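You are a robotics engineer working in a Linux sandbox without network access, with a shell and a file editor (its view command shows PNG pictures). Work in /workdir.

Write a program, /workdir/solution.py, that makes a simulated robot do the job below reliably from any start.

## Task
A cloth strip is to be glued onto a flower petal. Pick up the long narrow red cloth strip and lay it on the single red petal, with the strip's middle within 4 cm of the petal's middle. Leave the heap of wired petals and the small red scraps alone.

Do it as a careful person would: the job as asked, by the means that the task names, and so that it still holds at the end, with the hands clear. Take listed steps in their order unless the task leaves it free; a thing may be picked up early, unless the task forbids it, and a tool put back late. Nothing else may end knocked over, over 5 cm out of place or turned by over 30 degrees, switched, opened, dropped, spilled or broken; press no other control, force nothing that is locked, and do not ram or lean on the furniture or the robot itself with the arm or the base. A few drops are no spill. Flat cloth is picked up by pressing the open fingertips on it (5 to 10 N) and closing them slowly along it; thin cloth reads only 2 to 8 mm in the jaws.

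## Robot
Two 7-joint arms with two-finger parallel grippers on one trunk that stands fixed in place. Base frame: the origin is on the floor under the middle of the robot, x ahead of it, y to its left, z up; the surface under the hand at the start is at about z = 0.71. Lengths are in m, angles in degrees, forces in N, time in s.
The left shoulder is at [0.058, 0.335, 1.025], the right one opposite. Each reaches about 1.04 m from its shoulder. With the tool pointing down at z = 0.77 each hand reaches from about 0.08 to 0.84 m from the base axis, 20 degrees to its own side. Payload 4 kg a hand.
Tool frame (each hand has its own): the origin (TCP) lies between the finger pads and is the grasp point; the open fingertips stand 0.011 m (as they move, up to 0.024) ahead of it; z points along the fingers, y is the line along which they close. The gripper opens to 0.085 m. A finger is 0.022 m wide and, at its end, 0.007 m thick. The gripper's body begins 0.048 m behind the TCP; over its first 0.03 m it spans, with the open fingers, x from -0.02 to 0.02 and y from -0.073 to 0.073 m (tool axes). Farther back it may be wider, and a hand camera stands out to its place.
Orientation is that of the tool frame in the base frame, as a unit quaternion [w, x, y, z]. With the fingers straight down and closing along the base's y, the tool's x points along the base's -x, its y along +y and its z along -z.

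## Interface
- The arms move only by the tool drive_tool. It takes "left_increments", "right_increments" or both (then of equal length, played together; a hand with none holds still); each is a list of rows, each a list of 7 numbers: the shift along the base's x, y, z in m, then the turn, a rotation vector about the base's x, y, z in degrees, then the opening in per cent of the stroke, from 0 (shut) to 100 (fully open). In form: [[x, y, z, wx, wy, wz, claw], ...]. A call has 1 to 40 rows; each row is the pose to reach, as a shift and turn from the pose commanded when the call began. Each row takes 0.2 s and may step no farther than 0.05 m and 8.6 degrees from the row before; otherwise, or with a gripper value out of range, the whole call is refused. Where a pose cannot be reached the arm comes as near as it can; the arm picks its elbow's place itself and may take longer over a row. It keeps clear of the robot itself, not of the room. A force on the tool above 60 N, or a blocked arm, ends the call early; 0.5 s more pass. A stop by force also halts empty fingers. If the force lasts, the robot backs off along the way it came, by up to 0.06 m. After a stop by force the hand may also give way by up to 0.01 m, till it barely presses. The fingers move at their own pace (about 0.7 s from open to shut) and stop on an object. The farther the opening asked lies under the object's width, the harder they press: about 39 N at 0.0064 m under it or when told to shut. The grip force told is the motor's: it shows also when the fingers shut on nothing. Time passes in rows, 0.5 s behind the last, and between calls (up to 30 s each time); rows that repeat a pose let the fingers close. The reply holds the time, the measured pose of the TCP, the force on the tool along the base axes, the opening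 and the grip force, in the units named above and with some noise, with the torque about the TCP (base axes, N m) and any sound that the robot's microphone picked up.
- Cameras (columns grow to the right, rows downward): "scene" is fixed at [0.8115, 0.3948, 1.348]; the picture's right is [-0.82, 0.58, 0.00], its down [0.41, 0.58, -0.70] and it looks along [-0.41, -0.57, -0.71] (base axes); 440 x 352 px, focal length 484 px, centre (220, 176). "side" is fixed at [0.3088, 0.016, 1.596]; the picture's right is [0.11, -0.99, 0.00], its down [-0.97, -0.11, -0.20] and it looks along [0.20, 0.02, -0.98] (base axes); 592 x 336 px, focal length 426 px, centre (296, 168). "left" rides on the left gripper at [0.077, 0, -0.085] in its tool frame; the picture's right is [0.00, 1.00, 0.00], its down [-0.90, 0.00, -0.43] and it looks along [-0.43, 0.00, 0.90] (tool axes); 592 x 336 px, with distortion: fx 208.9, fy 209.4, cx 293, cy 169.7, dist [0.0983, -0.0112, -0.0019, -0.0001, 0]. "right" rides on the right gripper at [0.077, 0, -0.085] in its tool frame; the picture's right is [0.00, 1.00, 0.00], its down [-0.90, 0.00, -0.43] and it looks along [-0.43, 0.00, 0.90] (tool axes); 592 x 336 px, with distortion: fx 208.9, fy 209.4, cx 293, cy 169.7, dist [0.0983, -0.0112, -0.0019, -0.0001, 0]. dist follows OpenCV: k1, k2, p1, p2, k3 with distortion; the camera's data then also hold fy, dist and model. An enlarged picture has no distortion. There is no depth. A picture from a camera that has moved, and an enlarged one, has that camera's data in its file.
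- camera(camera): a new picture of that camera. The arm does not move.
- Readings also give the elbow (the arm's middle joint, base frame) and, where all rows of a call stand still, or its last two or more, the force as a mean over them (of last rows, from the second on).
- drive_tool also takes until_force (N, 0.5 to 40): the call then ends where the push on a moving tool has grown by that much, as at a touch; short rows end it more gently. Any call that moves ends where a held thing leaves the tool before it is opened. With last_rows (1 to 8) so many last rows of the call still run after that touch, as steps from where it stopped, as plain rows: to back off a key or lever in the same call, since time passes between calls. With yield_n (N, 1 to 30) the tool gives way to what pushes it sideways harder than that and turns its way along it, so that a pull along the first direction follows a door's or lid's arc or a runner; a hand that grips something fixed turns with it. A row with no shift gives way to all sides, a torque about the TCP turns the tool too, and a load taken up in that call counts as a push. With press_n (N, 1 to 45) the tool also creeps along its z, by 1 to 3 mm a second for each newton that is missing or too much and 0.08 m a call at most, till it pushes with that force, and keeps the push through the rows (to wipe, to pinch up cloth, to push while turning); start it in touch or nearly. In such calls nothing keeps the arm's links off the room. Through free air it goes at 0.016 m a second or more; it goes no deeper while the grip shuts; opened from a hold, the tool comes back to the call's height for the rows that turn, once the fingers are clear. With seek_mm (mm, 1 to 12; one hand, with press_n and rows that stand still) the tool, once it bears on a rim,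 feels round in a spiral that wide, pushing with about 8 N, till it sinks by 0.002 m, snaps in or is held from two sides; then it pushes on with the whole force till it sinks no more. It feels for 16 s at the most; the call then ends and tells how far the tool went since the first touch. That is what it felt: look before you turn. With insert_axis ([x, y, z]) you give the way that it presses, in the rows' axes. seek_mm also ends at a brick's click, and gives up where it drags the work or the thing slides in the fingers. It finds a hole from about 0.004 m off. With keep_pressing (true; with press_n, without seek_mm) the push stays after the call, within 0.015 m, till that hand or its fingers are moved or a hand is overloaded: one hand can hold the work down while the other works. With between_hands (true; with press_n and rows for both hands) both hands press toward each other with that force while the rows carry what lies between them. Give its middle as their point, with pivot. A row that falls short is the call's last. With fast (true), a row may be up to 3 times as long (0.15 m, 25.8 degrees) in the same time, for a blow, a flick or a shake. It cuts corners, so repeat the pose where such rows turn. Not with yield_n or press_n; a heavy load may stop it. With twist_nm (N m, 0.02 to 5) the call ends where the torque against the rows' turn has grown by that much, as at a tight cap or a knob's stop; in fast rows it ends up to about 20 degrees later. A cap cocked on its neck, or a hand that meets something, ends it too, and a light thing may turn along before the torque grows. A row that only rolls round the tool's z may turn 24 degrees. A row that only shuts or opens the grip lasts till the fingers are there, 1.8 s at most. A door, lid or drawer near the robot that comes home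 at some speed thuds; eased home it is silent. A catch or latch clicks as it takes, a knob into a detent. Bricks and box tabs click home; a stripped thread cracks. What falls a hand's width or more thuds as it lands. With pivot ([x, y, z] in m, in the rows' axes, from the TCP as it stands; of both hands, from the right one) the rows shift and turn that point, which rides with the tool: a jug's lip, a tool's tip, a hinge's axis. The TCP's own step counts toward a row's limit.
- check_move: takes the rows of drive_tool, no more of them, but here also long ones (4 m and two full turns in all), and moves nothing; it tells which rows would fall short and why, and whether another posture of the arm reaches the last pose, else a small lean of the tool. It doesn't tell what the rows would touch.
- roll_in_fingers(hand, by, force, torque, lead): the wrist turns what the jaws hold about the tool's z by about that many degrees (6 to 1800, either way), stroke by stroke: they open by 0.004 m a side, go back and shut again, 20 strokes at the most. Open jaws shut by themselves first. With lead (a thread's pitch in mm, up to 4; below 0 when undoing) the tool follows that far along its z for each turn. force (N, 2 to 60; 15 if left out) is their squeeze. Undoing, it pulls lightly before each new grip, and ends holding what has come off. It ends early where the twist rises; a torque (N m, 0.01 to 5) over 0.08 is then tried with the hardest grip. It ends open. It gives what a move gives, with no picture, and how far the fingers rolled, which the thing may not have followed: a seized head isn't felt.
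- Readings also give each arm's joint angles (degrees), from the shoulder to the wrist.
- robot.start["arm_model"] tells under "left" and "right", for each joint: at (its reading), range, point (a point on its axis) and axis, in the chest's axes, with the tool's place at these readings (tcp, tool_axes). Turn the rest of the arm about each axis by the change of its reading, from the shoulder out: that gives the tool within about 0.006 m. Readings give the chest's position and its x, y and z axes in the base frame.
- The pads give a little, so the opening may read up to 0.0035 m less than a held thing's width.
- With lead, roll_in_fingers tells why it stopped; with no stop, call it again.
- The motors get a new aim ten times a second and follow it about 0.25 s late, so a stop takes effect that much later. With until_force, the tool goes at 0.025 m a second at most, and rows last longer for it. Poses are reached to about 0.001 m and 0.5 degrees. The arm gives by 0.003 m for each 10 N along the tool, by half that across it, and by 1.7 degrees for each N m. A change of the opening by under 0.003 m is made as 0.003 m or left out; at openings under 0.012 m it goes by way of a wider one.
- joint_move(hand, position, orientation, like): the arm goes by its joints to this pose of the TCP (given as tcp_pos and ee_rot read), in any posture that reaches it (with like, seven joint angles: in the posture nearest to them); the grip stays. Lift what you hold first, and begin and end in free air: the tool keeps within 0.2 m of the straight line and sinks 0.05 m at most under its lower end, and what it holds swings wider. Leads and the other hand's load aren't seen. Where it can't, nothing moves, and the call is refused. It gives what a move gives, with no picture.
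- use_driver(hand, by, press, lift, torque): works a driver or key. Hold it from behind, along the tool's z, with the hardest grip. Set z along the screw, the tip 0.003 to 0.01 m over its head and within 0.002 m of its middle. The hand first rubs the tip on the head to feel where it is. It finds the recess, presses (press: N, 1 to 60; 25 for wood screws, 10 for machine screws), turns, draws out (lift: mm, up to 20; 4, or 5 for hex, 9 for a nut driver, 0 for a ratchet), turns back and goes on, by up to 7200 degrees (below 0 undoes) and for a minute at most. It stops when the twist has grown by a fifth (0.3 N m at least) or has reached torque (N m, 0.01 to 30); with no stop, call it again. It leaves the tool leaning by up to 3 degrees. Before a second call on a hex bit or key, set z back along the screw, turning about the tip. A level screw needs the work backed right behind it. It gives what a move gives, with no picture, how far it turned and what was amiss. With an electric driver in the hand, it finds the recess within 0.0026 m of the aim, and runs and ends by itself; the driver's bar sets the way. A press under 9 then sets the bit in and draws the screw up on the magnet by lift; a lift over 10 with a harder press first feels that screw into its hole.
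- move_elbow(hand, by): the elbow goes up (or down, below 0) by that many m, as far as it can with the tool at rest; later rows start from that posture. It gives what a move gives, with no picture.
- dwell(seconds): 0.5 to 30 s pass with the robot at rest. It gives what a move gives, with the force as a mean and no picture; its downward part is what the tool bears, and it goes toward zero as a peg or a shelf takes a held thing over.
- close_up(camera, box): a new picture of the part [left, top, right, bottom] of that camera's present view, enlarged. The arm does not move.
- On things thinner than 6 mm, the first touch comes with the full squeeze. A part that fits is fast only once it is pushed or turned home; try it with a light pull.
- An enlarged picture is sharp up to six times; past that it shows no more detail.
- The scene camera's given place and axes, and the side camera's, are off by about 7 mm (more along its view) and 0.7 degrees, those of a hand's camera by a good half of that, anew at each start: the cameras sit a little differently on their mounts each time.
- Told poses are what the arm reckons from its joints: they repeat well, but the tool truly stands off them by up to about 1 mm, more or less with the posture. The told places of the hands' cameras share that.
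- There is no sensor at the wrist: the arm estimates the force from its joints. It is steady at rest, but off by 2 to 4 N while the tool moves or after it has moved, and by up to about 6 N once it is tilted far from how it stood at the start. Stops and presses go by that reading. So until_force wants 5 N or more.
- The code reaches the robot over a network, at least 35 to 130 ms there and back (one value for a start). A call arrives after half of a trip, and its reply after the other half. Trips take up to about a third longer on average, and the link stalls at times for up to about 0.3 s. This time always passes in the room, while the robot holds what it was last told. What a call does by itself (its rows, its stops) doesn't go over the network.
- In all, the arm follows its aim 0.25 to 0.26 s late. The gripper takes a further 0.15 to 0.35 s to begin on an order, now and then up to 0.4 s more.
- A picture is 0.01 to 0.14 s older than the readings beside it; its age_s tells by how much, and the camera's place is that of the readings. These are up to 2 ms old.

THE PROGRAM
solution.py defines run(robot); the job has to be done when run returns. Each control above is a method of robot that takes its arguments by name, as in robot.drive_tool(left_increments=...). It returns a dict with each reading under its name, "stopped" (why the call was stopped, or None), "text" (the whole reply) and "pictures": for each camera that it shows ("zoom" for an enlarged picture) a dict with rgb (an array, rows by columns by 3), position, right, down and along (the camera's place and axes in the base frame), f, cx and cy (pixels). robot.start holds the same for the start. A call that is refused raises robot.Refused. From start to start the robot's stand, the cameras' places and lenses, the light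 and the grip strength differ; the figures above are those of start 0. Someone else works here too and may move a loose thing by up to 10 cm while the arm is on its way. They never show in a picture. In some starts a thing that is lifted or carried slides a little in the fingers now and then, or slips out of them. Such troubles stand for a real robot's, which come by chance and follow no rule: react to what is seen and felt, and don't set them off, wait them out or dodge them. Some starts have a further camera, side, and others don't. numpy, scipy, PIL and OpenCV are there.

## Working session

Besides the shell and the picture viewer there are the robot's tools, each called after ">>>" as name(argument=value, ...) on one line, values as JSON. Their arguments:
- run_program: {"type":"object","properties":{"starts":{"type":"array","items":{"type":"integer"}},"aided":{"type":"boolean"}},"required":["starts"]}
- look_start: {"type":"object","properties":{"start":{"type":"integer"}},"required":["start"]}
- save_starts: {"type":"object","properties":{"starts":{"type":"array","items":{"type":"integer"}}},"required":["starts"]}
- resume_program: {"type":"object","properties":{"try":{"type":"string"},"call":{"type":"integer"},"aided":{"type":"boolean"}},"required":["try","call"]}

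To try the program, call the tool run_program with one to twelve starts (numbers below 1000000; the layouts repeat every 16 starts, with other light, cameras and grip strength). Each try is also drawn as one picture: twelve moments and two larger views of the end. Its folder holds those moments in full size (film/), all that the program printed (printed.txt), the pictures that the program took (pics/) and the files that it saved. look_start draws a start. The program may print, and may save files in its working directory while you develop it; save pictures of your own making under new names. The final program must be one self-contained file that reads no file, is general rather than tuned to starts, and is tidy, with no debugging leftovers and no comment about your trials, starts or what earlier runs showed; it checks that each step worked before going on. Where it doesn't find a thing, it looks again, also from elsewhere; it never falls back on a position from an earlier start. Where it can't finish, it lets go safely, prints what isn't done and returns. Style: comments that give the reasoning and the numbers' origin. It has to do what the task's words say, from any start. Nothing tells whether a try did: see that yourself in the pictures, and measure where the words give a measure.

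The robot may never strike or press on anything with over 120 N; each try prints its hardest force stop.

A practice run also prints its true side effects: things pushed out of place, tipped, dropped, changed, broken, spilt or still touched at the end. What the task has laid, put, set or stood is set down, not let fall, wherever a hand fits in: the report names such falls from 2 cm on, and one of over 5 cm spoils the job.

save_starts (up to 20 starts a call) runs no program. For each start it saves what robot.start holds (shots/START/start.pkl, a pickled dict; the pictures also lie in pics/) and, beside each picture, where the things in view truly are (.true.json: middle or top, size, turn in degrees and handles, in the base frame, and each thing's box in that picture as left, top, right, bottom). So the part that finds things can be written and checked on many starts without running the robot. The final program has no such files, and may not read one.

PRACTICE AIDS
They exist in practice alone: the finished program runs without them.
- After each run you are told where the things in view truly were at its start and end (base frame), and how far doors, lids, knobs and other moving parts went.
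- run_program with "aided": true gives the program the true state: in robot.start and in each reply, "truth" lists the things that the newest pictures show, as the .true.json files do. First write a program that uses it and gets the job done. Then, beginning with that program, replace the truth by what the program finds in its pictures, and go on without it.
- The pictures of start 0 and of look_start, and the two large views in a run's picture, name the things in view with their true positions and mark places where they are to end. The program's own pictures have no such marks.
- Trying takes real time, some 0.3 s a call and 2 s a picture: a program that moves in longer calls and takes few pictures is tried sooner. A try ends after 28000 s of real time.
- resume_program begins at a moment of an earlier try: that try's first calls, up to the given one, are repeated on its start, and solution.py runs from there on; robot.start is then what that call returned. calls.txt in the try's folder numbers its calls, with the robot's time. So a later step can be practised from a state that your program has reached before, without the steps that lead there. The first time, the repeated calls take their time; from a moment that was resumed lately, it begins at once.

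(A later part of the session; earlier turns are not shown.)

View /workdir/dev/a.png

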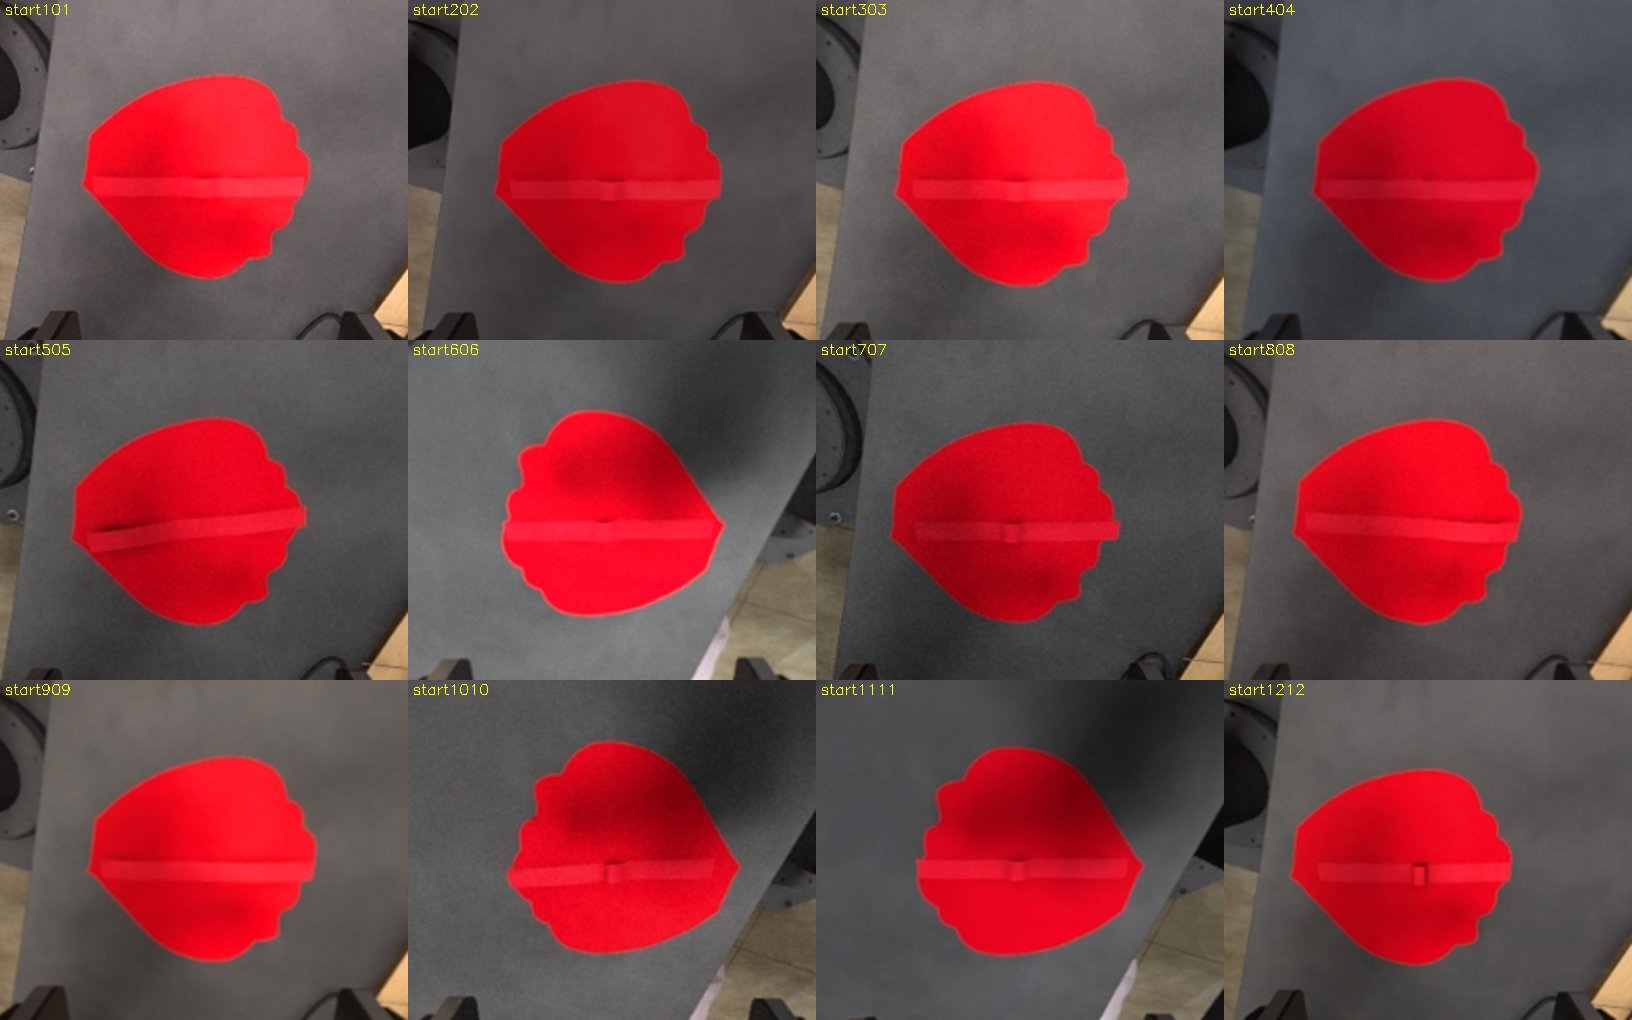

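>>> run_program(starts=[4817,20563,77130,131313,250004,333339,418752,507777,640021,765438,888886,999983])

```text
start 4817: the program ran to its end; ended at 33 s after 25 calls; force stops 0; side effects: none; picture: runs/019_start4817/film.png
truly, at the start (base frame, m): cloth strip middle [0.4, -0.15, 0.711], its own corners [[0.481, -0.121, 0.711], [0.315, -0.165, 0.71], [0.319, -0.179, 0.71], [0.485, -0.135, 0.711]], 100% lying open; plain petal middle [0.411, 0.1, 0.712], its own corners [[0.344, 0.145, 0.71], [0.32, 0.068, 0.71], [0.462, 0.034, 0.71], [0.481, 0.149, 0.71]], 100% lying open; stem wire middle [0.703, 0.282, 0.721], turned -4.0 degrees; stem wire middle [0.7, 0.291, 0.721], turned -5.0 degrees; stem wire middle [0.703, 0.288, 0.721], turned -5.0 degrees; stem wire middle [0.711, 0.279, 0.721], turned -4.0 degrees; stem wire middle [0.69, 0.306, 0.721], turned -7.0 degrees; stem wire middle [0.689, 0.309, 0.721], turned -7.0 degrees; stem wire middle [0.687, 0.063, 0.728], turned -166.0 degrees; stem wire middle [0.711, 0.285, 0.721], turned -4.0 degrees; stem wire middle [0.7, 0.3, 0.721], turned -6.0 degrees; stem wire middle [0.706, 0.294, 0.721], turned -6.0 degrees; stem wire middle [0.7, 0.303, 0.721], turned -7.0 degrees; stem wire middle [0.692, 0.312, 0.721], turned -7.0 degrees; stem wire middle [0.706, 0.297, 0.721], turned -6.0 degrees; cloth offcut middle [0.722, -0.242, 0.721], its own corners [[0.711, -0.258, 0.72], [0.734, -0.242, 0.721], [0.733, -0.227, 0.72], [0.71, -0.243, 0.72]], 100% lying open
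truly, at the end (base frame, m): cloth strip middle [0.403, 0.1, 0.713], its own corners [[0.48, 0.134, 0.712], [0.321, 0.08, 0.712], [0.325, 0.066, 0.711], [0.485, 0.12, 0.712]], 100% lying open; plain petal middle [0.402, 0.096, 0.712], its own corners [[0.334, 0.142, 0.71], [0.31, 0.065, 0.71], [0.452, 0.03, 0.71], [0.472, 0.146, 0.71]], 100% lying open; stem wire middle [0.687, 0.063, 0.728], turned -166.0 degrees; stem wire middle [0.703, 0.282, 0.721], turned -4.0 degrees; stem wire middle [0.7, 0.291, 0.721], turned -5.0 degrees; stem wire middle [0.69, 0.306, 0.721], turned -7.0 degrees; stem wire middle [0.703, 0.288, 0.721], turned -5.0 degrees; stem wire middle [0.689, 0.309, 0.721], turned -7.0 degrees; stem wire middle [0.711, 0.279, 0.721], turned -4.0 degrees; stem wire middle [0.692, 0.312, 0.721], turned -7.0 degrees; stem wire middle [0.7, 0.3, 0.721], turned -6.0 degrees; stem wire middle [0.7, 0.303, 0.721], turned -7.0 degrees; stem wire middle [0.711, 0.285, 0.721], turned -4.0 degrees; stem wire middle [0.706, 0.294, 0.721], turned -6.0 degrees; stem wire middle [0.706, 0.297, 0.721], turned -6.0 degrees
Done: the strip lies on the petal, 0.2 cm from its middle.

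start 20563: the program ran to its end; ended at 36 s after 26 calls; force stops 0; side effects: none; picture: runs/019_start20563/film.png
truly, at the start (base frame, m): cloth strip middle [0.5, -0.15, 0.711], its own corners [[0.581, -0.121, 0.711], [0.415, -0.165, 0.71], [0.419, -0.179, 0.71], [0.585, -0.135, 0.711]], 100% lying open; plain petal middle [0.511, 0.1, 0.712], its own corners [[0.444, 0.145, 0.71], [0.42, 0.068, 0.71], [0.562, 0.034, 0.71], [0.581, 0.149, 0.71]], 100% lying open; cloth offcut middle [0.822, -0.242, 0.721], its own corners [[0.811, -0.258, 0.72], [0.834, -0.242, 0.721], [0.833, -0.227, 0.72], [0.81, -0.243, 0.72]], 100% lying open; cloth offcut middle [0.825, -0.221, 0.721], its own corners [[0.81, -0.229, 0.72], [0.838, -0.225, 0.721], [0.839, -0.212, 0.72], [0.811, -0.217, 0.72]], 100% lying open; stem wire middle [0.789, 0.309, 0.721], turned -7.0 degrees; stem wire middle [0.79, 0.306, 0.721], turned -7.0 degrees; cloth offcut middle [0.829, -0.309, 0.721], its own corners [[0.811, -0.317, 0.72], [0.846, -0.312, 0.72], [0.847, -0.301, 0.72], [0.812, -0.305, 0.72]], 100% lying open; stem wire middle [0.792, 0.312, 0.721], turned -7.0 degrees; cloth offcut middle [0.843, -0.251, 0.721], its own corners [[0.831, -0.254, 0.721], [0.856, -0.265, 0.722], [0.855, -0.249, 0.722], [0.83, -0.237, 0.72]], 100% lying open; stem wire middle [0.8, 0.291, 0.721], turned -5.0 degrees; stem wire middle [0.8, 0.303, 0.721], turned -7.0 degrees; stem wire middle [0.8, 0.3, 0.721], turned -6.0 degrees; cloth offcut middle [0.843, -0.274, 0.721], its own corners [[0.836, -0.283, 0.72], [0.859, -0.275, 0.721], [0.85, -0.265, 0.721], [0.828, -0.274, 0.72]], 100% lying open; stem wire middle [0.803, 0.288, 0.721], turned -5.0 degrees; stem wire middle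 [0.803, 0.282, 0.721], turned -4.0 degrees; stem wire middle [0.806, 0.294, 0.721], turned -6.0 degrees
truly, at the end (base frame, m): cloth strip middle [0.501, 0.101, 0.714], its own corners [[0.578, 0.133, 0.713], [0.421, 0.083, 0.711], [0.425, 0.069, 0.711], [0.582, 0.118, 0.713]], 100% lying open; plain petal middle [0.504, 0.097, 0.712], its own corners [[0.437, 0.143, 0.71], [0.413, 0.066, 0.71], [0.555, 0.031, 0.71], [0.575, 0.147, 0.71]], 100% lying open; stem wire middle [0.787, 0.063, 0.728], turned -166.0 degrees; stem wire middle [0.803, 0.282, 0.721], turned -4.0 degrees; stem wire middle [0.8, 0.291, 0.721], turned -5.0 degrees; stem wire middle [0.79, 0.306, 0.721], turned -7.0 degrees; stem wire middle [0.789, 0.309, 0.721], turned -7.0 degrees; stem wire middle [0.803, 0.288, 0.721], turned -5.0 degrees; stem wire middle [0.811, 0.279, 0.721], turned -4.0 degrees; stem wire middle [0.792, 0.312, 0.721], turned -7.0 degrees; stem wire middle [0.8, 0.3, 0.721], turned -6.0 degrees; stem wire middle [0.8, 0.303, 0.721], turned -7.0 degrees; stem wire middle [0.811, 0.285, 0.721], turned -4.0 degrees; stem wire middle [0.806, 0.294, 0.721], turned -6.0 degrees; stem wire middle [0.806, 0.297, 0.721], turned -6.0 degrees
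Done: the strip lies on the petal, 0.3 cm from its middle.

start 77130: the program ran to its end; ended at 34 s after 25 calls; force stops 0; side effects: none; picture: runs/019_start77130/film.png
truly, at the start (base frame, m): cloth strip middle [0.4, -0.15, 0.711], its own corners [[0.481, -0.12, 0.711], [0.315, -0.164, 0.71], [0.319, -0.179, 0.71], [0.485, -0.135, 0.711]], 100% lying open; plain petal middle [0.411, 0.1, 0.712], its own corners [[0.344, 0.145, 0.71], [0.32, 0.069, 0.71], [0.462, 0.034, 0.71], [0.481, 0.149, 0.71]], 100% lying open; stem wire middle [0.703, 0.282, 0.721], turned -4.0 degrees; stem wire middle [0.7, 0.291, 0.721], turned -5.0 degrees; stem wire middle [0.69, 0.306, 0.721], turned -7.0 degrees; stem wire middle [0.703, 0.288, 0.721], turned -5.0 degrees; stem wire middle [0.689, 0.309, 0.721], turned -7.0 degrees; stem wire middle [0.711, 0.279, 0.721], turned -4.0 degrees; stem wire middle [0.7, 0.3, 0.721], turned -6.0 degrees; stem wire middle [0.692, 0.312, 0.721], turned -7.0 degrees; stem wire middle [0.7, 0.303, 0.721], turned -7.0 degrees; stem wire middle [0.706, 0.294, 0.721], turned -6.0 degrees; stem wire middle [0.711, 0.285, 0.721], turned -4.0 degrees; stem wire middle [0.706, 0.297, 0.721], turned -6.0 degrees; stem wire middle [0.687, 0.064, 0.728], turned -166.0 degrees; stem wire middle [0.804, 0.397, 0.79], turned -176.0 degrees
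truly, at the end (base frame, m): cloth strip middle [0.409, 0.1, 0.715], its own corners [[0.486, 0.132, 0.711], [0.327, 0.081, 0.713], [0.331, 0.067, 0.713], [0.49, 0.118, 0.711]], 100% lying open; plain petal middle [0.402, 0.099, 0.712], its own corners [[0.336, 0.147, 0.71], [0.31, 0.07, 0.71], [0.451, 0.032, 0.71], [0.474, 0.147, 0.71]], 100% lying open; stem wire middle [0.687, 0.064, 0.728], turned -166.0 degrees; stem wire middle [0.703, 0.282, 0.721], turned -4.0 degrees; stem wire middle [0.7, 0.291, 0.721], turned -5.0 degrees; stem wire middle [0.69, 0.306, 0.721], turned -7.0 degrees; stem wire middle [0.703, 0.288, 0.721], turned -5.0 degrees; stem wire middle [0.689, 0.309, 0.721], turned -7.0 degrees; stem wire middle [0.711, 0.279, 0.721], turned -4.0 degrees; stem wire middle [0.7, 0.3, 0.721], turned -6.0 degrees; stem wire middle [0.692, 0.312, 0.721], turned -7.0 degrees; stem wire middle [0.711, 0.285, 0.721], turned -4.0 degrees; stem wire middle [0.7, 0.303, 0.721], turned -7.0 degrees; stem wire middle [0.706, 0.294, 0.721], turned -6.0 degrees; stem wire middle [0.706, 0.297, 0.721], turned -6.0 degrees; glue gun cord middle [0.755, -0.127, 0.731]
Done: the strip lies on the petal, 0.9 cm from its middle.

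start 131313: the program ran to its end; ended at 42 s after 25 calls; force stops 0; side effects: none; picture: runs/019_start131313/film.png
truly, at the start (base frame, m): cloth strip middle [0.4, -0.15, 0.711], its own corners [[0.481, -0.121, 0.711], [0.315, -0.165, 0.71], [0.319, -0.179, 0.71], [0.485, -0.135, 0.711]], 100% lying open; plain petal middle [0.411, 0.1, 0.712], its own corners [[0.344, 0.145, 0.71], [0.32, 0.068, 0.71], [0.462, 0.034, 0.71], [0.481, 0.149, 0.71]], 100% lying open; cloth offcut middle [0.722, -0.242, 0.721], its own corners [[0.711, -0.258, 0.72], [0.734, -0.242, 0.721], [0.733, -0.227, 0.72], [0.71, -0.243, 0.72]], 100% lying open; cloth offcut middle [0.729, -0.309, 0.721], its own corners [[0.711, -0.317, 0.72], [0.746, -0.312, 0.72], [0.747, -0.301, 0.72], [0.712, -0.305, 0.72]], 100% lying open; cloth offcut middle [0.725, -0.221, 0.721], its own corners [[0.71, -0.229, 0.72], [0.738, -0.225, 0.721], [0.739, -0.212, 0.72], [0.711, -0.217, 0.72]], 100% lying open; cloth offcut middle [0.743, -0.274, 0.721], its own corners [[0.736, -0.283, 0.72], [0.759, -0.275, 0.721], [0.75, -0.265, 0.721], [0.728, -0.274, 0.72]], 100% lying open; cloth offcut middle [0.743, -0.251, 0.721], its own corners [[0.731, -0.254, 0.721], [0.756, -0.265, 0.722], [0.755, -0.249, 0.722], [0.73, -0.237, 0.72]], 100% lying open; cloth offcut middle [0.76, -0.266, 0.721], its own corners [[0.761, -0.279, 0.72], [0.772, -0.256, 0.721], [0.759, -0.253, 0.721], [0.748, -0.276, 0.72]], 100% lying open; cloth offcut middle [0.758, -0.251, 0.722], its own corners [[0.745, -0.257, 0.722], [0.767, -0.257, 0.722], [0.772, -0.245, 0.722], [0.75, -0.245, 0.722]], 100% lying open; cloth offcut middle [0.752, -0.23, 0.721], its own corners [[0.74, -0.243, 0.72], [0.767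, -0.23, 0.72], [0.764, -0.217, 0.72], [0.737, -0.23, 0.72]], 100% lying open; cloth offcut middle [0.773, -0.255, 0.72], its own corners [[0.759, -0.243, 0.72], [0.773, -0.267, 0.72], [0.788, -0.266, 0.72], [0.774, -0.242, 0.72]], 100% lying open; cloth offcut middle [0.759, -0.207, 0.721], its own corners [[0.745, -0.208, 0.72], [0.767, -0.218, 0.72], [0.773, -0.207, 0.72], [0.751, -0.197, 0.72]], 100% lying open; cloth offcut middle [0.776, -0.24, 0.721], its own corners [[0.774, -0.251, 0.721], [0.791, -0.234, 0.721], [0.778, -0.23, 0.721], [0.761, -0.247, 0.721]], 100% lying open; cloth offcut middle [0.784, -0.229, 0.72], its own corners [[0.768, -0.232, 0.72], [0.797, -0.24, 0.72], [0.8, -0.226, 0.72], [0.771, -0.218, 0.72]], 100% lying open; cloth offcut middle [0.806, -0.252, 0.721], its own corners [[0.798, -0.26, 0.72], [0.819, -0.254, 0.72], [0.815, -0.244, 0.72], [0.793, -0.25, 0.72]], 100% lying open; cloth offcut middle [0.794, -0.205, 0.72], its own corners [[0.779, -0.211, 0.72], [0.809, -0.211, 0.72], [0.808, -0.2, 0.72], [0.778, -0.2, 0.72]], 100% lying open
truly, at the end (base frame, m): cloth strip middle [0.414, 0.101, 0.717], its own corners [[0.489, 0.139, 0.724], [0.333, 0.079, 0.711], [0.338, 0.065, 0.711], [0.495, 0.125, 0.725]], 100% lying open; plain petal middle [0.416, 0.103, 0.712], its own corners [[0.347, 0.145, 0.71], [0.327, 0.067, 0.71], [0.471, 0.039, 0.71], [0.484, 0.156, 0.71]], 100% lying open; stem wire middle [0.687, 0.063, 0.728], turned -166.0 degrees; stem wire middle [0.703, 0.282, 0.721], turned -4.0 degrees; stem wire middle [0.7, 0.291, 0.721], turned -5.0 degrees; stem wire middle [0.69, 0.306, 0.721], turned -7.0 degrees; stem wire middle [0.689, 0.309, 0.721], turned -7.0 degrees; stem wire middle [0.703, 0.288, 0.721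], turned -5.0 degrees; stem wire middle [0.711, 0.279, 0.721], turned -4.0 degrees; stem wire middle [0.692, 0.312, 0.721], turned -7.0 degrees; stem wire middle [0.7, 0.3, 0.721], turned -6.0 degrees; stem wire middle [0.7, 0.303, 0.721], turned -7.0 degrees; stem wire middle [0.711, 0.285, 0.721], turned -4.0 degrees; stem wire middle [0.706, 0.294, 0.721], turned -6.0 degrees; stem wire middle [0.706, 0.297, 0.721], turned -6.0 degrees
Done: the strip lies on the petal, 0.3 cm from its middle.

start 250004: the program ran to its end; ended at 37 s after 26 calls; force stops 0; side effects: none; picture: runs/019_start250004/film.png
truly, at the start (base frame, m): cloth strip middle [0.4, -0.15, 0.711], its own corners [[0.481, -0.121, 0.711], [0.315, -0.165, 0.71], [0.319, -0.179, 0.71], [0.485, -0.135, 0.711]], 100% lying open; plain petal middle [0.411, 0.1, 0.712], its own corners [[0.344, 0.145, 0.71], [0.32, 0.068, 0.71], [0.462, 0.034, 0.71], [0.481, 0.149, 0.71]], 100% lying open; cloth offcut middle [0.722, -0.242, 0.721], its own corners [[0.711, -0.258, 0.72], [0.734, -0.242, 0.721], [0.733, -0.227, 0.72], [0.71, -0.243, 0.72]], 100% lying open; cloth offcut middle [0.725, -0.221, 0.721], its own corners [[0.71, -0.229, 0.72], [0.738, -0.225, 0.721], [0.739, -0.212, 0.72], [0.711, -0.217, 0.72]], 100% lying open; cloth offcut middle [0.729, -0.309, 0.721], its own corners [[0.711, -0.317, 0.72], [0.746, -0.312, 0.72], [0.747, -0.301, 0.72], [0.712, -0.305, 0.72]], 100% lying open; cloth offcut middle [0.743, -0.251, 0.721], its own corners [[0.731, -0.254, 0.721], [0.756, -0.265, 0.722], [0.755, -0.249, 0.722], [0.73, -0.237, 0.72]], 100% lying open; cloth offcut middle [0.743, -0.274, 0.721], its own corners [[0.736, -0.283, 0.72], [0.759, -0.275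, 0.721], [0.75, -0.265, 0.721], [0.728, -0.274, 0.72]], 100% lying open; cloth offcut middle [0.752, -0.23, 0.721], its own corners [[0.74, -0.243, 0.72], [0.767, -0.23, 0.72], [0.764, -0.217, 0.72], [0.737, -0.23, 0.72]], 100% lying open; cloth offcut middle [0.758, -0.251, 0.722], its own corners [[0.745, -0.257, 0.722], [0.767, -0.257, 0.722], [0.772, -0.245, 0.722], [0.75, -0.245, 0.722]], 100% lying open; cloth offcut middle [0.76, -0.266, 0.721], its own corners [[0.761, -0.279, 0.72], [0.772, -0.256, 0.721], [0.759, -0.253, 0.721], [0.748, -0.276, 0.72]], 100% lying open; cloth offcut middle [0.759, -0.207, 0.721], its own corners [[0.745, -0.208, 0.72], [0.767, -0.218, 0.72], [0.773, -0.207, 0.72], [0.751, -0.197, 0.72]], 100% lying open; cloth offcut middle [0.773, -0.255, 0.72], its own corners [[0.759, -0.243, 0.72], [0.773, -0.267, 0.72], [0.788, -0.266, 0.72], [0.774, -0.242, 0.72]], 100% lying open; cloth offcut middle [0.776, -0.24, 0.721], its own corners [[0.774, -0.251, 0.721], [0.791, -0.234, 0.721], [0.778, -0.23, 0.721], [0.761, -0.247, 0.721]], 100% lying open; cloth offcut middle [0.784, -0.229, 0.72], its own corners [[0.768, -0.232, 0.72], [0.797, -0.24, 0.72], [0.8, -0.226, 0.72], [0.771, -0.218, 0.72]], 100% lying open; glue gun cord middle [0.755, -0.127, 0.731]; cloth offcut middle [0.794, -0.205, 0.72], its own corners [[0.779, -0.211, 0.72], [0.809, -0.211, 0.72], [0.808, -0.2, 0.72], [0.778, -0.2, 0.72]], 100% lying open
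truly, at the end (base frame, m): cloth strip middle [0.404, 0.103, 0.716], its own corners [[0.475, 0.136, 0.712], [0.326, 0.084, 0.712], [0.331, 0.07, 0.711], [0.48, 0.122, 0.712]], 100% lying open; plain petal middle [0.404, 0.098, 0.712], its own corners [[0.337, 0.144, 0.71], [0.313, 0.067, 0.71], [0.455, 0.031, 0.71], [0.474, 0.147, 0.71]], 100% lying open; stem wire middle [0.687, 0.063, 0.728], turned -166.0 degrees; stem wire middle [0.703, 0.282, 0.721], turned -4.0 degrees; stem wire middle [0.7, 0.291, 0.721], turned -5.0 degrees; stem wire middle [0.69, 0.306, 0.721], turned -7.0 degrees; stem wire middle [0.689, 0.309, 0.721], turned -7.0 degrees; stem wire middle [0.703, 0.288, 0.721], turned -5.0 degrees; stem wire middle [0.711, 0.279, 0.721], turned -4.0 degrees; stem wire middle [0.692, 0.312, 0.721], turned -7.0 degrees; stem wire middle [0.7, 0.3, 0.721], turned -6.0 degrees; stem wire middle [0.7, 0.303, 0.721], turned -7.0 degrees; stem wire middle [0.711, 0.285, 0.721], turned -4.0 degrees; stem wire middle [0.706, 0.294, 0.721], turned -6.0 degrees; stem wire middle [0.706, 0.297, 0.721], turned -6.0 degrees
Done: the strip lies on the petal, 0.3 cm from its middle.

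start 333339: the program ran to its end; ended at 45 s after 25 calls; force stops 0; side effects: none; picture: runs/019_start333339/film.png
truly, at the start (base frame, m): cloth strip middle [0.45, -0.15, 0.711], its own corners [[0.531, -0.121, 0.711], [0.365, -0.165, 0.71], [0.369, -0.179, 0.71], [0.535, -0.135, 0.711]], 100% lying open; plain petal middle [0.461, 0.1, 0.712], its own corners [[0.394, 0.145, 0.71], [0.37, 0.068, 0.71], [0.512, 0.034, 0.71], [0.531, 0.149, 0.71]], 100% lying open; cloth offcut middle [0.772, -0.242, 0.721], its own corners [[0.761, -0.258, 0.72], [0.784, -0.242, 0.721], [0.783, -0.227, 0.72], [0.76, -0.243, 0.72]], 100% lying open; cloth offcut middle [0.779, -0.309, 0.721], its own corners [[0.761, -0.317, 0.72], [0.796, -0.312, 0.72], [0.797, -0.301, 0.72], [0.762, -0.305, 0.72]], 100% lying open; cloth offcut middle [0.775, -0.221, 0.721], its own corners [[0.76, -0.229, 0.72], [0.788, -0.225, 0.721], [0.789, -0.212, 0.72], [0.761, -0.217, 0.72]], 100% lying open; stem wire middle [0.739, 0.309, 0.721], turned -7.0 degrees; stem wire middle [0.74, 0.306, 0.721], turned -7.0 degrees; cloth offcut middle [0.793, -0.274, 0.721], its own corners [[0.786, -0.283, 0.72], [0.809, -0.275, 0.721], [0.8, -0.265, 0.721], [0.778, -0.274, 0.72]], 100% lying open; cloth offcut middle [0.793, -0.251, 0.721], its own corners [[0.781, -0.254, 0.721], [0.806, -0.265, 0.722], [0.805, -0.249, 0.722], [0.78, -0.237, 0.72]], 100% lying open; stem wire middle [0.742, 0.312, 0.721], turned -7.0 degrees; stem wire middle [0.75, 0.291, 0.721], turned -5.0 degrees; stem wire middle [0.753, 0.282, 0.721], turned -4.0 degrees; stem wire middle [0.753, 0.288, 0.721], turned -5.0 degrees; stem wire middle [0.75, 0.3, 0.721], turned -6.0 degrees; stem wire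 middle [0.75, 0.303, 0.721], turned -7.0 degrees; stem wire middle [0.756, 0.294, 0.721], turned -6.0 degrees
truly, at the end (base frame, m): cloth strip middle [0.456, 0.1, 0.713], its own corners [[0.534, 0.13, 0.711], [0.376, 0.081, 0.712], [0.381, 0.067, 0.712], [0.538, 0.115, 0.711]], 100% lying open; plain petal middle [0.449, 0.095, 0.712], its own corners [[0.382, 0.141, 0.71], [0.358, 0.064, 0.71], [0.5, 0.029, 0.71], [0.52, 0.145, 0.71]], 100% lying open; stem wire middle [0.737, 0.063, 0.728], turned -166.0 degrees; stem wire middle [0.753, 0.282, 0.721], turned -4.0 degrees; stem wire middle [0.75, 0.291, 0.721], turned -5.0 degrees; stem wire middle [0.74, 0.306, 0.721], turned -7.0 degrees; stem wire middle [0.739, 0.309, 0.721], turned -7.0 degrees; stem wire middle [0.753, 0.288, 0.721], turned -5.0 degrees; stem wire middle [0.761, 0.279, 0.721], turned -4.0 degrees; stem wire middle [0.742, 0.312, 0.721], turned -7.0 degrees; stem wire middle [0.75, 0.3, 0.721], turned -6.0 degrees; stem wire middle [0.75, 0.303, 0.721], turned -7.0 degrees; stem wire middle [0.761, 0.285, 0.721], turned -4.0 degrees; stem wire middle [0.756, 0.294, 0.721], turned -6.0 degrees; stem wire middle [0.756, 0.297, 0.721], turned -6.0 degrees
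truly, parts that move: glue stick in the gun slides from 0 (shut) to 90 (open) mm: -0 at the start, -0 to -0 on the way, -0 at the end
Done: the strip lies on the petal, 0.9 cm from its middle.

start 418752: the program ran to its end; ended at 34 s after 24 calls; force stops 0; side effects: none; picture: runs/019_start418752/film.png
truly, at the start (base frame, m): cloth strip middle [0.5, -0.15, 0.711], its own corners [[0.581, -0.121, 0.711], [0.415, -0.165, 0.71], [0.419, -0.179, 0.71], [0.585, -0.135, 0.711]], 100% lying open; plain petal middle [0.511, 0.1, 0.712], its own corners [[0.444, 0.145, 0.71], [0.42, 0.068, 0.71], [0.562, 0.034, 0.71], [0.581, 0.149, 0.71]], 100% lying open; cloth offcut middle [0.822, -0.242, 0.721], its own corners [[0.811, -0.258, 0.72], [0.834, -0.242, 0.721], [0.833, -0.227, 0.72], [0.81, -0.243, 0.72]], 100% lying open; cloth offcut middle [0.829, -0.309, 0.721], its own corners [[0.811, -0.317, 0.72], [0.846, -0.312, 0.72], [0.847, -0.301, 0.72], [0.812, -0.305, 0.72]], 100% lying open; cloth offcut middle [0.825, -0.221, 0.721], its own corners [[0.81, -0.229, 0.72], [0.838, -0.225, 0.721], [0.839, -0.212, 0.72], [0.811, -0.217, 0.72]], 100% lying open; cloth offcut middle [0.843, -0.274, 0.721], its own corners [[0.836, -0.283, 0.72], [0.859, -0.275, 0.721], [0.85, -0.265, 0.721], [0.828, -0.274, 0.72]], 100% lying open; cloth offcut middle [0.843, -0.251, 0.721], its own corners [[0.831, -0.254, 0.721], [0.856, -0.265, 0.722], [0.855, -0.249, 0.722], [0.83, -0.237, 0.72]], 100% lying open; cloth offcut middle [0.852, -0.23, 0.721], its own corners [[0.84, -0.243, 0.72], [0.867, -0.23, 0.72], [0.864, -0.217, 0.72], [0.837, -0.23, 0.72]], 100% lying open; cloth offcut middle [0.858, -0.251, 0.722], its own corners [[0.845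, -0.257, 0.722], [0.867, -0.257, 0.722], [0.872, -0.245, 0.722], [0.85, -0.245, 0.722]], 100% lying open; cloth offcut middle [0.86, -0.266, 0.721], its own corners [[0.861, -0.279, 0.72], [0.872, -0.256, 0.721], [0.859, -0.253, 0.721], [0.848, -0.276, 0.72]], 100% lying open; stem wire middle [0.787, 0.063, 0.728], turned -166.0 degrees; stem wire middle [0.79, 0.306, 0.721], turned -7.0 degrees; stem wire middle [0.789, 0.309, 0.721], turned -7.0 degrees; cloth offcut middle [0.859, -0.207, 0.721], its own corners [[0.845, -0.208, 0.72], [0.867, -0.218, 0.72], [0.873, -0.207, 0.72], [0.851, -0.197, 0.72]], 100% lying open; stem wire middle [0.8, 0.291, 0.721], turned -5.0 degrees; stem wire middle [0.803, 0.282, 0.721], turned -4.0 degrees
truly, at the end (base frame, m): cloth strip middle [0.503, 0.095, 0.715], its own corners [[0.576, 0.129, 0.713], [0.421, 0.076, 0.711], [0.425, 0.061, 0.711], [0.581, 0.115, 0.713]], 100% lying open; plain petal middle [0.508, 0.099, 0.712], its own corners [[0.441, 0.144, 0.71], [0.417, 0.067, 0.71], [0.559, 0.032, 0.71], [0.579, 0.148, 0.71]], 100% lying open; stem wire middle [0.787, 0.063, 0.728], turned -166.0 degrees; stem wire middle [0.803, 0.282, 0.721], turned -4.0 degrees; stem wire middle [0.8, 0.291, 0.721], turned -5.0 degrees; stem wire middle [0.79, 0.306, 0.721], turned -7.0 degrees; stem wire middle [0.803, 0.288, 0.721], turned -5.0 degrees; stem wire middle [0.789, 0.309, 0.721], turned -7.0 degrees; stem wire middle [0.811, 0.279, 0.721], turned -4.0 degrees; stem wire middle [0.8, 0.3, 0.721], turned -6.0 degrees; stem wire middle [0.792, 0.312, 0.721], turned -7.0 degrees; stem wire middle [0.8, 0.303, 0.721], turned -7.0 degrees; stem wire middle [0.811, 0.285, 0.721], turned -4.0 degrees; stem wire middle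 [0.806, 0.294, 0.721], turned -6.0 degrees; stem wire middle [0.806, 0.297, 0.721], turned -6.0 degrees
truly, parts that move: glue stick in the gun slides from 0 (shut) to 90 (open) mm: -0 at the start, -0 to -0 on the way, -0 at the end
Done: the strip lies on the petal, 0.6 cm from its middle.

start 507777: the program ran to its end; ended at 43 s after 25 calls; force stops 0; side effects: none; picture: runs/019_start507777/film.png
truly, at the start (base frame, m): cloth strip middle [0.4, -0.15, 0.711], its own corners [[0.481, -0.121, 0.711], [0.315, -0.165, 0.71], [0.319, -0.179, 0.71], [0.485, -0.135, 0.711]], 100% lying open; plain petal middle [0.411, 0.1, 0.712], its own corners [[0.344, 0.145, 0.71], [0.32, 0.068, 0.71], [0.462, 0.034, 0.71], [0.481, 0.149, 0.71]], 100% lying open; cloth offcut middle [0.729, -0.309, 0.721], its own corners [[0.711, -0.317, 0.72], [0.746, -0.312, 0.72], [0.747, -0.301, 0.72], [0.712, -0.305, 0.72]], 100% lying open; cloth offcut middle [0.722, -0.242, 0.721], its own corners [[0.711, -0.258, 0.72], [0.734, -0.242, 0.721], [0.733, -0.227, 0.72], [0.71, -0.243, 0.72]], 100% lying open; cloth offcut middle [0.743, -0.274, 0.721], its own corners [[0.736, -0.283, 0.72], [0.759, -0.275, 0.721], [0.75, -0.265, 0.721], [0.728, -0.274, 0.72]], 100% lying open; cloth offcut middle [0.743, -0.251, 0.721], its own corners [[0.731, -0.254, 0.721], [0.756, -0.265, 0.722], [0.755, -0.249, 0.722], [0.73, -0.237, 0.72]], 100% lying open; cloth offcut middle [0.725, -0.221, 0.721], its own corners [[0.71, -0.229, 0.72], [0.738, -0.225, 0.721], [0.739, -0.212, 0.72], [0.711, -0.217, 0.72]], 100% lying open; cloth offcut middle [0.76, -0.266, 0.721], its own corners [[0.761, -0.279, 0.72], [0.772, -0.256, 0.721], [0.759, -0.253, 0.721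], [0.748, -0.276, 0.72]], 100% lying open; cloth offcut middle [0.758, -0.251, 0.722], its own corners [[0.745, -0.257, 0.722], [0.767, -0.257, 0.722], [0.772, -0.245, 0.722], [0.75, -0.245, 0.722]], 100% lying open; cloth offcut middle [0.752, -0.23, 0.721], its own corners [[0.74, -0.243, 0.72], [0.767, -0.23, 0.72], [0.764, -0.217, 0.72], [0.737, -0.23, 0.72]], 100% lying open; stem wire middle [0.687, 0.063, 0.728], turned -166.0 degrees; cloth offcut middle [0.773, -0.255, 0.72], its own corners [[0.759, -0.243, 0.72], [0.773, -0.267, 0.72], [0.788, -0.266, 0.72], [0.774, -0.242, 0.72]], 100% lying open; cloth offcut middle [0.776, -0.24, 0.721], its own corners [[0.774, -0.251, 0.721], [0.791, -0.234, 0.721], [0.778, -0.23, 0.721], [0.761, -0.247, 0.721]], 100% lying open; cloth offcut middle [0.759, -0.207, 0.721], its own corners [[0.745, -0.208, 0.72], [0.767, -0.218, 0.72], [0.773, -0.207, 0.72], [0.751, -0.197, 0.72]], 100% lying open; cloth offcut middle [0.784, -0.229, 0.72], its own corners [[0.768, -0.232, 0.72], [0.797, -0.24, 0.72], [0.8, -0.226, 0.72], [0.771, -0.218, 0.72]], 100% lying open; cloth offcut middle [0.806, -0.252, 0.721], its own corners [[0.798, -0.26, 0.72], [0.819, -0.254, 0.72], [0.815, -0.244, 0.72], [0.793, -0.25, 0.72]], 100% lying open
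truly, at the end (base frame, m): cloth strip middle [0.409, 0.099, 0.713], its own corners [[0.485, 0.133, 0.711], [0.327, 0.079, 0.712], [0.332, 0.065, 0.712], [0.49, 0.119, 0.711]], 100% lying open; plain petal middle [0.403, 0.097, 0.712], its own corners [[0.336, 0.143, 0.71], [0.311, 0.067, 0.71], [0.453, 0.03, 0.71], [0.474, 0.146, 0.71]], 100% lying open; stem wire middle [0.687, 0.063, 0.728], turned -166.0 degrees; stem wire middle [0.703, 0.282, 0.721], turned -4.0 degrees; stem wire middle [0.7, 0.291, 0.721], turned -5.0 degrees; stem wire middle [0.703, 0.288, 0.721], turned -5.0 degrees; stem wire middle [0.69, 0.306, 0.721], turned -7.0 degrees; stem wire middle [0.689, 0.309, 0.721], turned -7.0 degrees; stem wire middle [0.711, 0.279, 0.721], turned -4.0 degrees; stem wire middle [0.7, 0.3, 0.721], turned -6.0 degrees; stem wire middle [0.692, 0.312, 0.721], turned -7.0 degrees; stem wire middle [0.711, 0.285, 0.721], turned -4.0 degrees; stem wire middle [0.7, 0.303, 0.721], turned -7.0 degrees; stem wire middle [0.706, 0.294, 0.721], turned -6.0 degrees; stem wire middle [0.706, 0.297, 0.721], turned -6.0 degrees; glue gun cord middle [0.755, -0.127, 0.731]
Done: the strip lies on the petal, 0.1 cm from its middle.

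start 640021: the program ran to its end; ended at 39 s after 25 calls; force stops 0; side effects: none; picture: runs/019_start640021/film.png
truly, at the start (base frame, m): cloth strip middle [0.45, -0.15, 0.711], its own corners [[0.531, -0.121, 0.711], [0.365, -0.165, 0.71], [0.369, -0.179, 0.71], [0.535, -0.135, 0.711]], 100% lying open; plain petal middle [0.461, 0.1, 0.712], its own corners [[0.394, 0.145, 0.71], [0.37, 0.068, 0.71], [0.512, 0.034, 0.71], [0.531, 0.149, 0.71]], 100% lying open; stem wire middle [0.739, 0.309, 0.721], turned -7.0 degrees; stem wire middle [0.74, 0.306, 0.721], turned -7.0 degrees; stem wire middle [0.742, 0.312, 0.721], turned -7.0 degrees; stem wire middle [0.75, 0.291, 0.721], turned -5.0 degrees; stem wire middle [0.753, 0.282, 0.721], turned -4.0 degrees; stem wire middle [0.753, 0.288, 0.721], turned -5.0 degrees; stem wire middle [0.75, 0.3, 0.721], turned -6.0 degrees; stem wire middle [0.75, 0.303, 0.721], turned -7.0 degrees; stem wire middle [0.756, 0.294, 0.721], turned -6.0 degrees; stem wire middle [0.756, 0.297, 0.721], turned -6.0 degrees; stem wire middle [0.761, 0.279, 0.721], turned -4.0 degrees; stem wire middle [0.761, 0.285, 0.721], turned -4.0 degrees; stem wire middle [0.737, 0.063, 0.728], turned -166.0 degrees; cloth offcut middle [0.779, -0.309, 0.721], its own corners [[0.761, -0.317, 0.72], [0.796, -0.312, 0.72], [0.797, -0.301, 0.72], [0.762, -0.305, 0.72]], 100% lying open
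truly, at the end (base frame, m): cloth strip middle [0.452, 0.104, 0.713], its own corners [[0.531, 0.138, 0.711], [0.369, 0.084, 0.711], [0.374, 0.07, 0.711], [0.536, 0.123, 0.712]], 100% lying open; plain petal middle [0.454, 0.096, 0.712], its own corners [[0.386, 0.142, 0.71], [0.362, 0.065, 0.71], [0.505, 0.03, 0.71], [0.524, 0.146, 0.71]], 100% lying open; stem wire middle [0.737, 0.063, 0.728], turned -166.0 degrees; stem wire middle [0.753, 0.282, 0.721], turned -4.0 degrees; stem wire middle [0.75, 0.291, 0.721], turned -5.0 degrees; stem wire middle [0.74, 0.306, 0.721], turned -7.0 degrees; stem wire middle [0.753, 0.288, 0.721], turned -5.0 degrees; stem wire middle [0.739, 0.309, 0.721], turned -7.0 degrees; stem wire middle [0.761, 0.279, 0.721], turned -4.0 degrees; stem wire middle [0.742, 0.312, 0.721], turned -7.0 degrees; stem wire middle [0.75, 0.3, 0.721], turned -6.0 degrees; stem wire middle [0.75, 0.303, 0.721], turned -7.0 degrees; stem wire middle [0.761, 0.285, 0.721], turned -4.0 degrees; stem wire middle [0.756, 0.294, 0.721], turned -6.0 degrees; stem wire middle [0.756, 0.297, 0.721], turned -6.0 degrees
Done: the strip lies on the petal, 0.7 cm from its middle.

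start 765438: the program ran to its end; ended at 33 s after 26 calls; force stops 0; side effects: none; picture: runs/019_start765438/film.png
truly, at the start (base frame, m): cloth strip middle [0.45, -0.15, 0.711], its own corners [[0.531, -0.121, 0.711], [0.365, -0.165, 0.71], [0.369, -0.179, 0.71], [0.535, -0.135, 0.711]], 100% lying open; plain petal middle [0.461, 0.1, 0.712], its own corners [[0.394, 0.145, 0.71], [0.37, 0.068, 0.71], [0.512, 0.034, 0.71], [0.531, 0.149, 0.71]], 100% lying open; cloth offcut middle [0.772, -0.242, 0.721], its own corners [[0.761, -0.258, 0.72], [0.784, -0.242, 0.721], [0.783, -0.227, 0.72], [0.76, -0.243, 0.72]], 100% lying open; cloth offcut middle [0.775, -0.221, 0.721], its own corners [[0.76, -0.229, 0.72], [0.788, -0.225, 0.721], [0.789, -0.212, 0.72], [0.761, -0.217, 0.72]], 100% lying open; cloth offcut middle [0.793, -0.251, 0.721], its own corners [[0.781, -0.254, 0.721], [0.806, -0.265, 0.722], [0.805, -0.249, 0.722], [0.78, -0.237, 0.72]], 100% lying open; cloth offcut middle [0.779, -0.309, 0.721], its own corners [[0.761, -0.317, 0.72], [0.796, -0.312, 0.72], [0.797, -0.301, 0.72], [0.762, -0.305, 0.72]], 100% lying open; cloth offcut middle [0.793, -0.274, 0.721], its own corners [[0.786, -0.283, 0.72], [0.809, -0.275, 0.721], [0.8, -0.265, 0.721], [0.778, -0.274, 0.72]], 100% lying open; cloth offcut middle [0.802, -0.23, 0.721], its own corners [[0.79, -0.243, 0.72], [0.817, -0.23, 0.72], [0.814, -0.217, 0.72], [0.787, -0.23, 0.72]], 100% lying open; cloth offcut middle [0.808, -0.251, 0.722], its own corners [[0.795, -0.257, 0.722], [0.817, -0.257, 0.722], [0.822, -0.245, 0.722], [0.8, -0.245, 0.722]], 100% lying open; cloth offcut middle [0.809, -0.207, 0.721], its own corners [[0.795, -0.208, 0.72], [0.817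, -0.218, 0.72], [0.823, -0.207, 0.72], [0.801, -0.197, 0.72]], 100% lying open; cloth offcut middle [0.81, -0.266, 0.721], its own corners [[0.811, -0.279, 0.72], [0.822, -0.256, 0.721], [0.809, -0.253, 0.721], [0.798, -0.276, 0.72]], 100% lying open; glue gun cord middle [0.805, -0.127, 0.731]; cloth offcut middle [0.823, -0.255, 0.72], its own corners [[0.809, -0.243, 0.72], [0.823, -0.267, 0.72], [0.838, -0.266, 0.72], [0.824, -0.242, 0.72]], 100% lying open; cloth offcut middle [0.826, -0.24, 0.721], its own corners [[0.824, -0.251, 0.721], [0.841, -0.234, 0.721], [0.828, -0.23, 0.721], [0.811, -0.247, 0.721]], 100% lying open; cloth offcut middle [0.834, -0.229, 0.72], its own corners [[0.818, -0.232, 0.72], [0.847, -0.24, 0.72], [0.85, -0.226, 0.72], [0.821, -0.218, 0.72]], 100% lying open; cloth offcut middle [0.844, -0.205, 0.72], its own corners [[0.829, -0.211, 0.72], [0.859, -0.211, 0.72], [0.858, -0.2, 0.72], [0.828, -0.2, 0.72]], 100% lying open
truly, at the end (base frame, m): cloth strip middle [0.455, 0.101, 0.717], its own corners [[0.53, 0.141, 0.714], [0.376, 0.073, 0.722], [0.382, 0.06, 0.721], [0.535, 0.127, 0.715]], 100% lying open; plain petal middle [0.455, 0.097, 0.712], its own corners [[0.388, 0.143, 0.71], [0.363, 0.066, 0.71], [0.505, 0.03, 0.71], [0.525, 0.145, 0.71]], 100% lying open; stem wire middle [0.737, 0.063, 0.728], turned -166.0 degrees; stem wire middle [0.753, 0.282, 0.721], turned -4.0 degrees; stem wire middle [0.75, 0.291, 0.721], turned -5.0 degrees; stem wire middle [0.74, 0.306, 0.721], turned -7.0 degrees; stem wire middle [0.753, 0.288, 0.721], turned -5.0 degrees; stem wire middle [0.739, 0.309, 0.721], turned -7.0 degrees; stem wire middle [0.761, 0.279, 0.721], turned -4.0 degrees; stem wire middle [0.75, 0.3, 0.721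], turned -6.0 degrees; stem wire middle [0.742, 0.312, 0.721], turned -7.0 degrees; stem wire middle [0.761, 0.285, 0.721], turned -4.0 degrees; stem wire middle [0.75, 0.303, 0.721], turned -7.0 degrees; stem wire middle [0.756, 0.294, 0.721], turned -6.0 degrees; stem wire middle [0.756, 0.297, 0.721], turned -6.0 degrees; glue gun cord middle [0.805, -0.127, 0.731]
truly, parts that move: glue stick in the gun slides from 0 (shut) to 90 (open) mm: -0 at the start, -0 to -0 on the way, -0 at the end
Done: the strip lies on the petal, 0.4 cm from its middle.

start 888886: the program ran to its end; ended at 43 s after 25 calls; force stops 0; side effects: none; picture: runs/019_start888886/film.png
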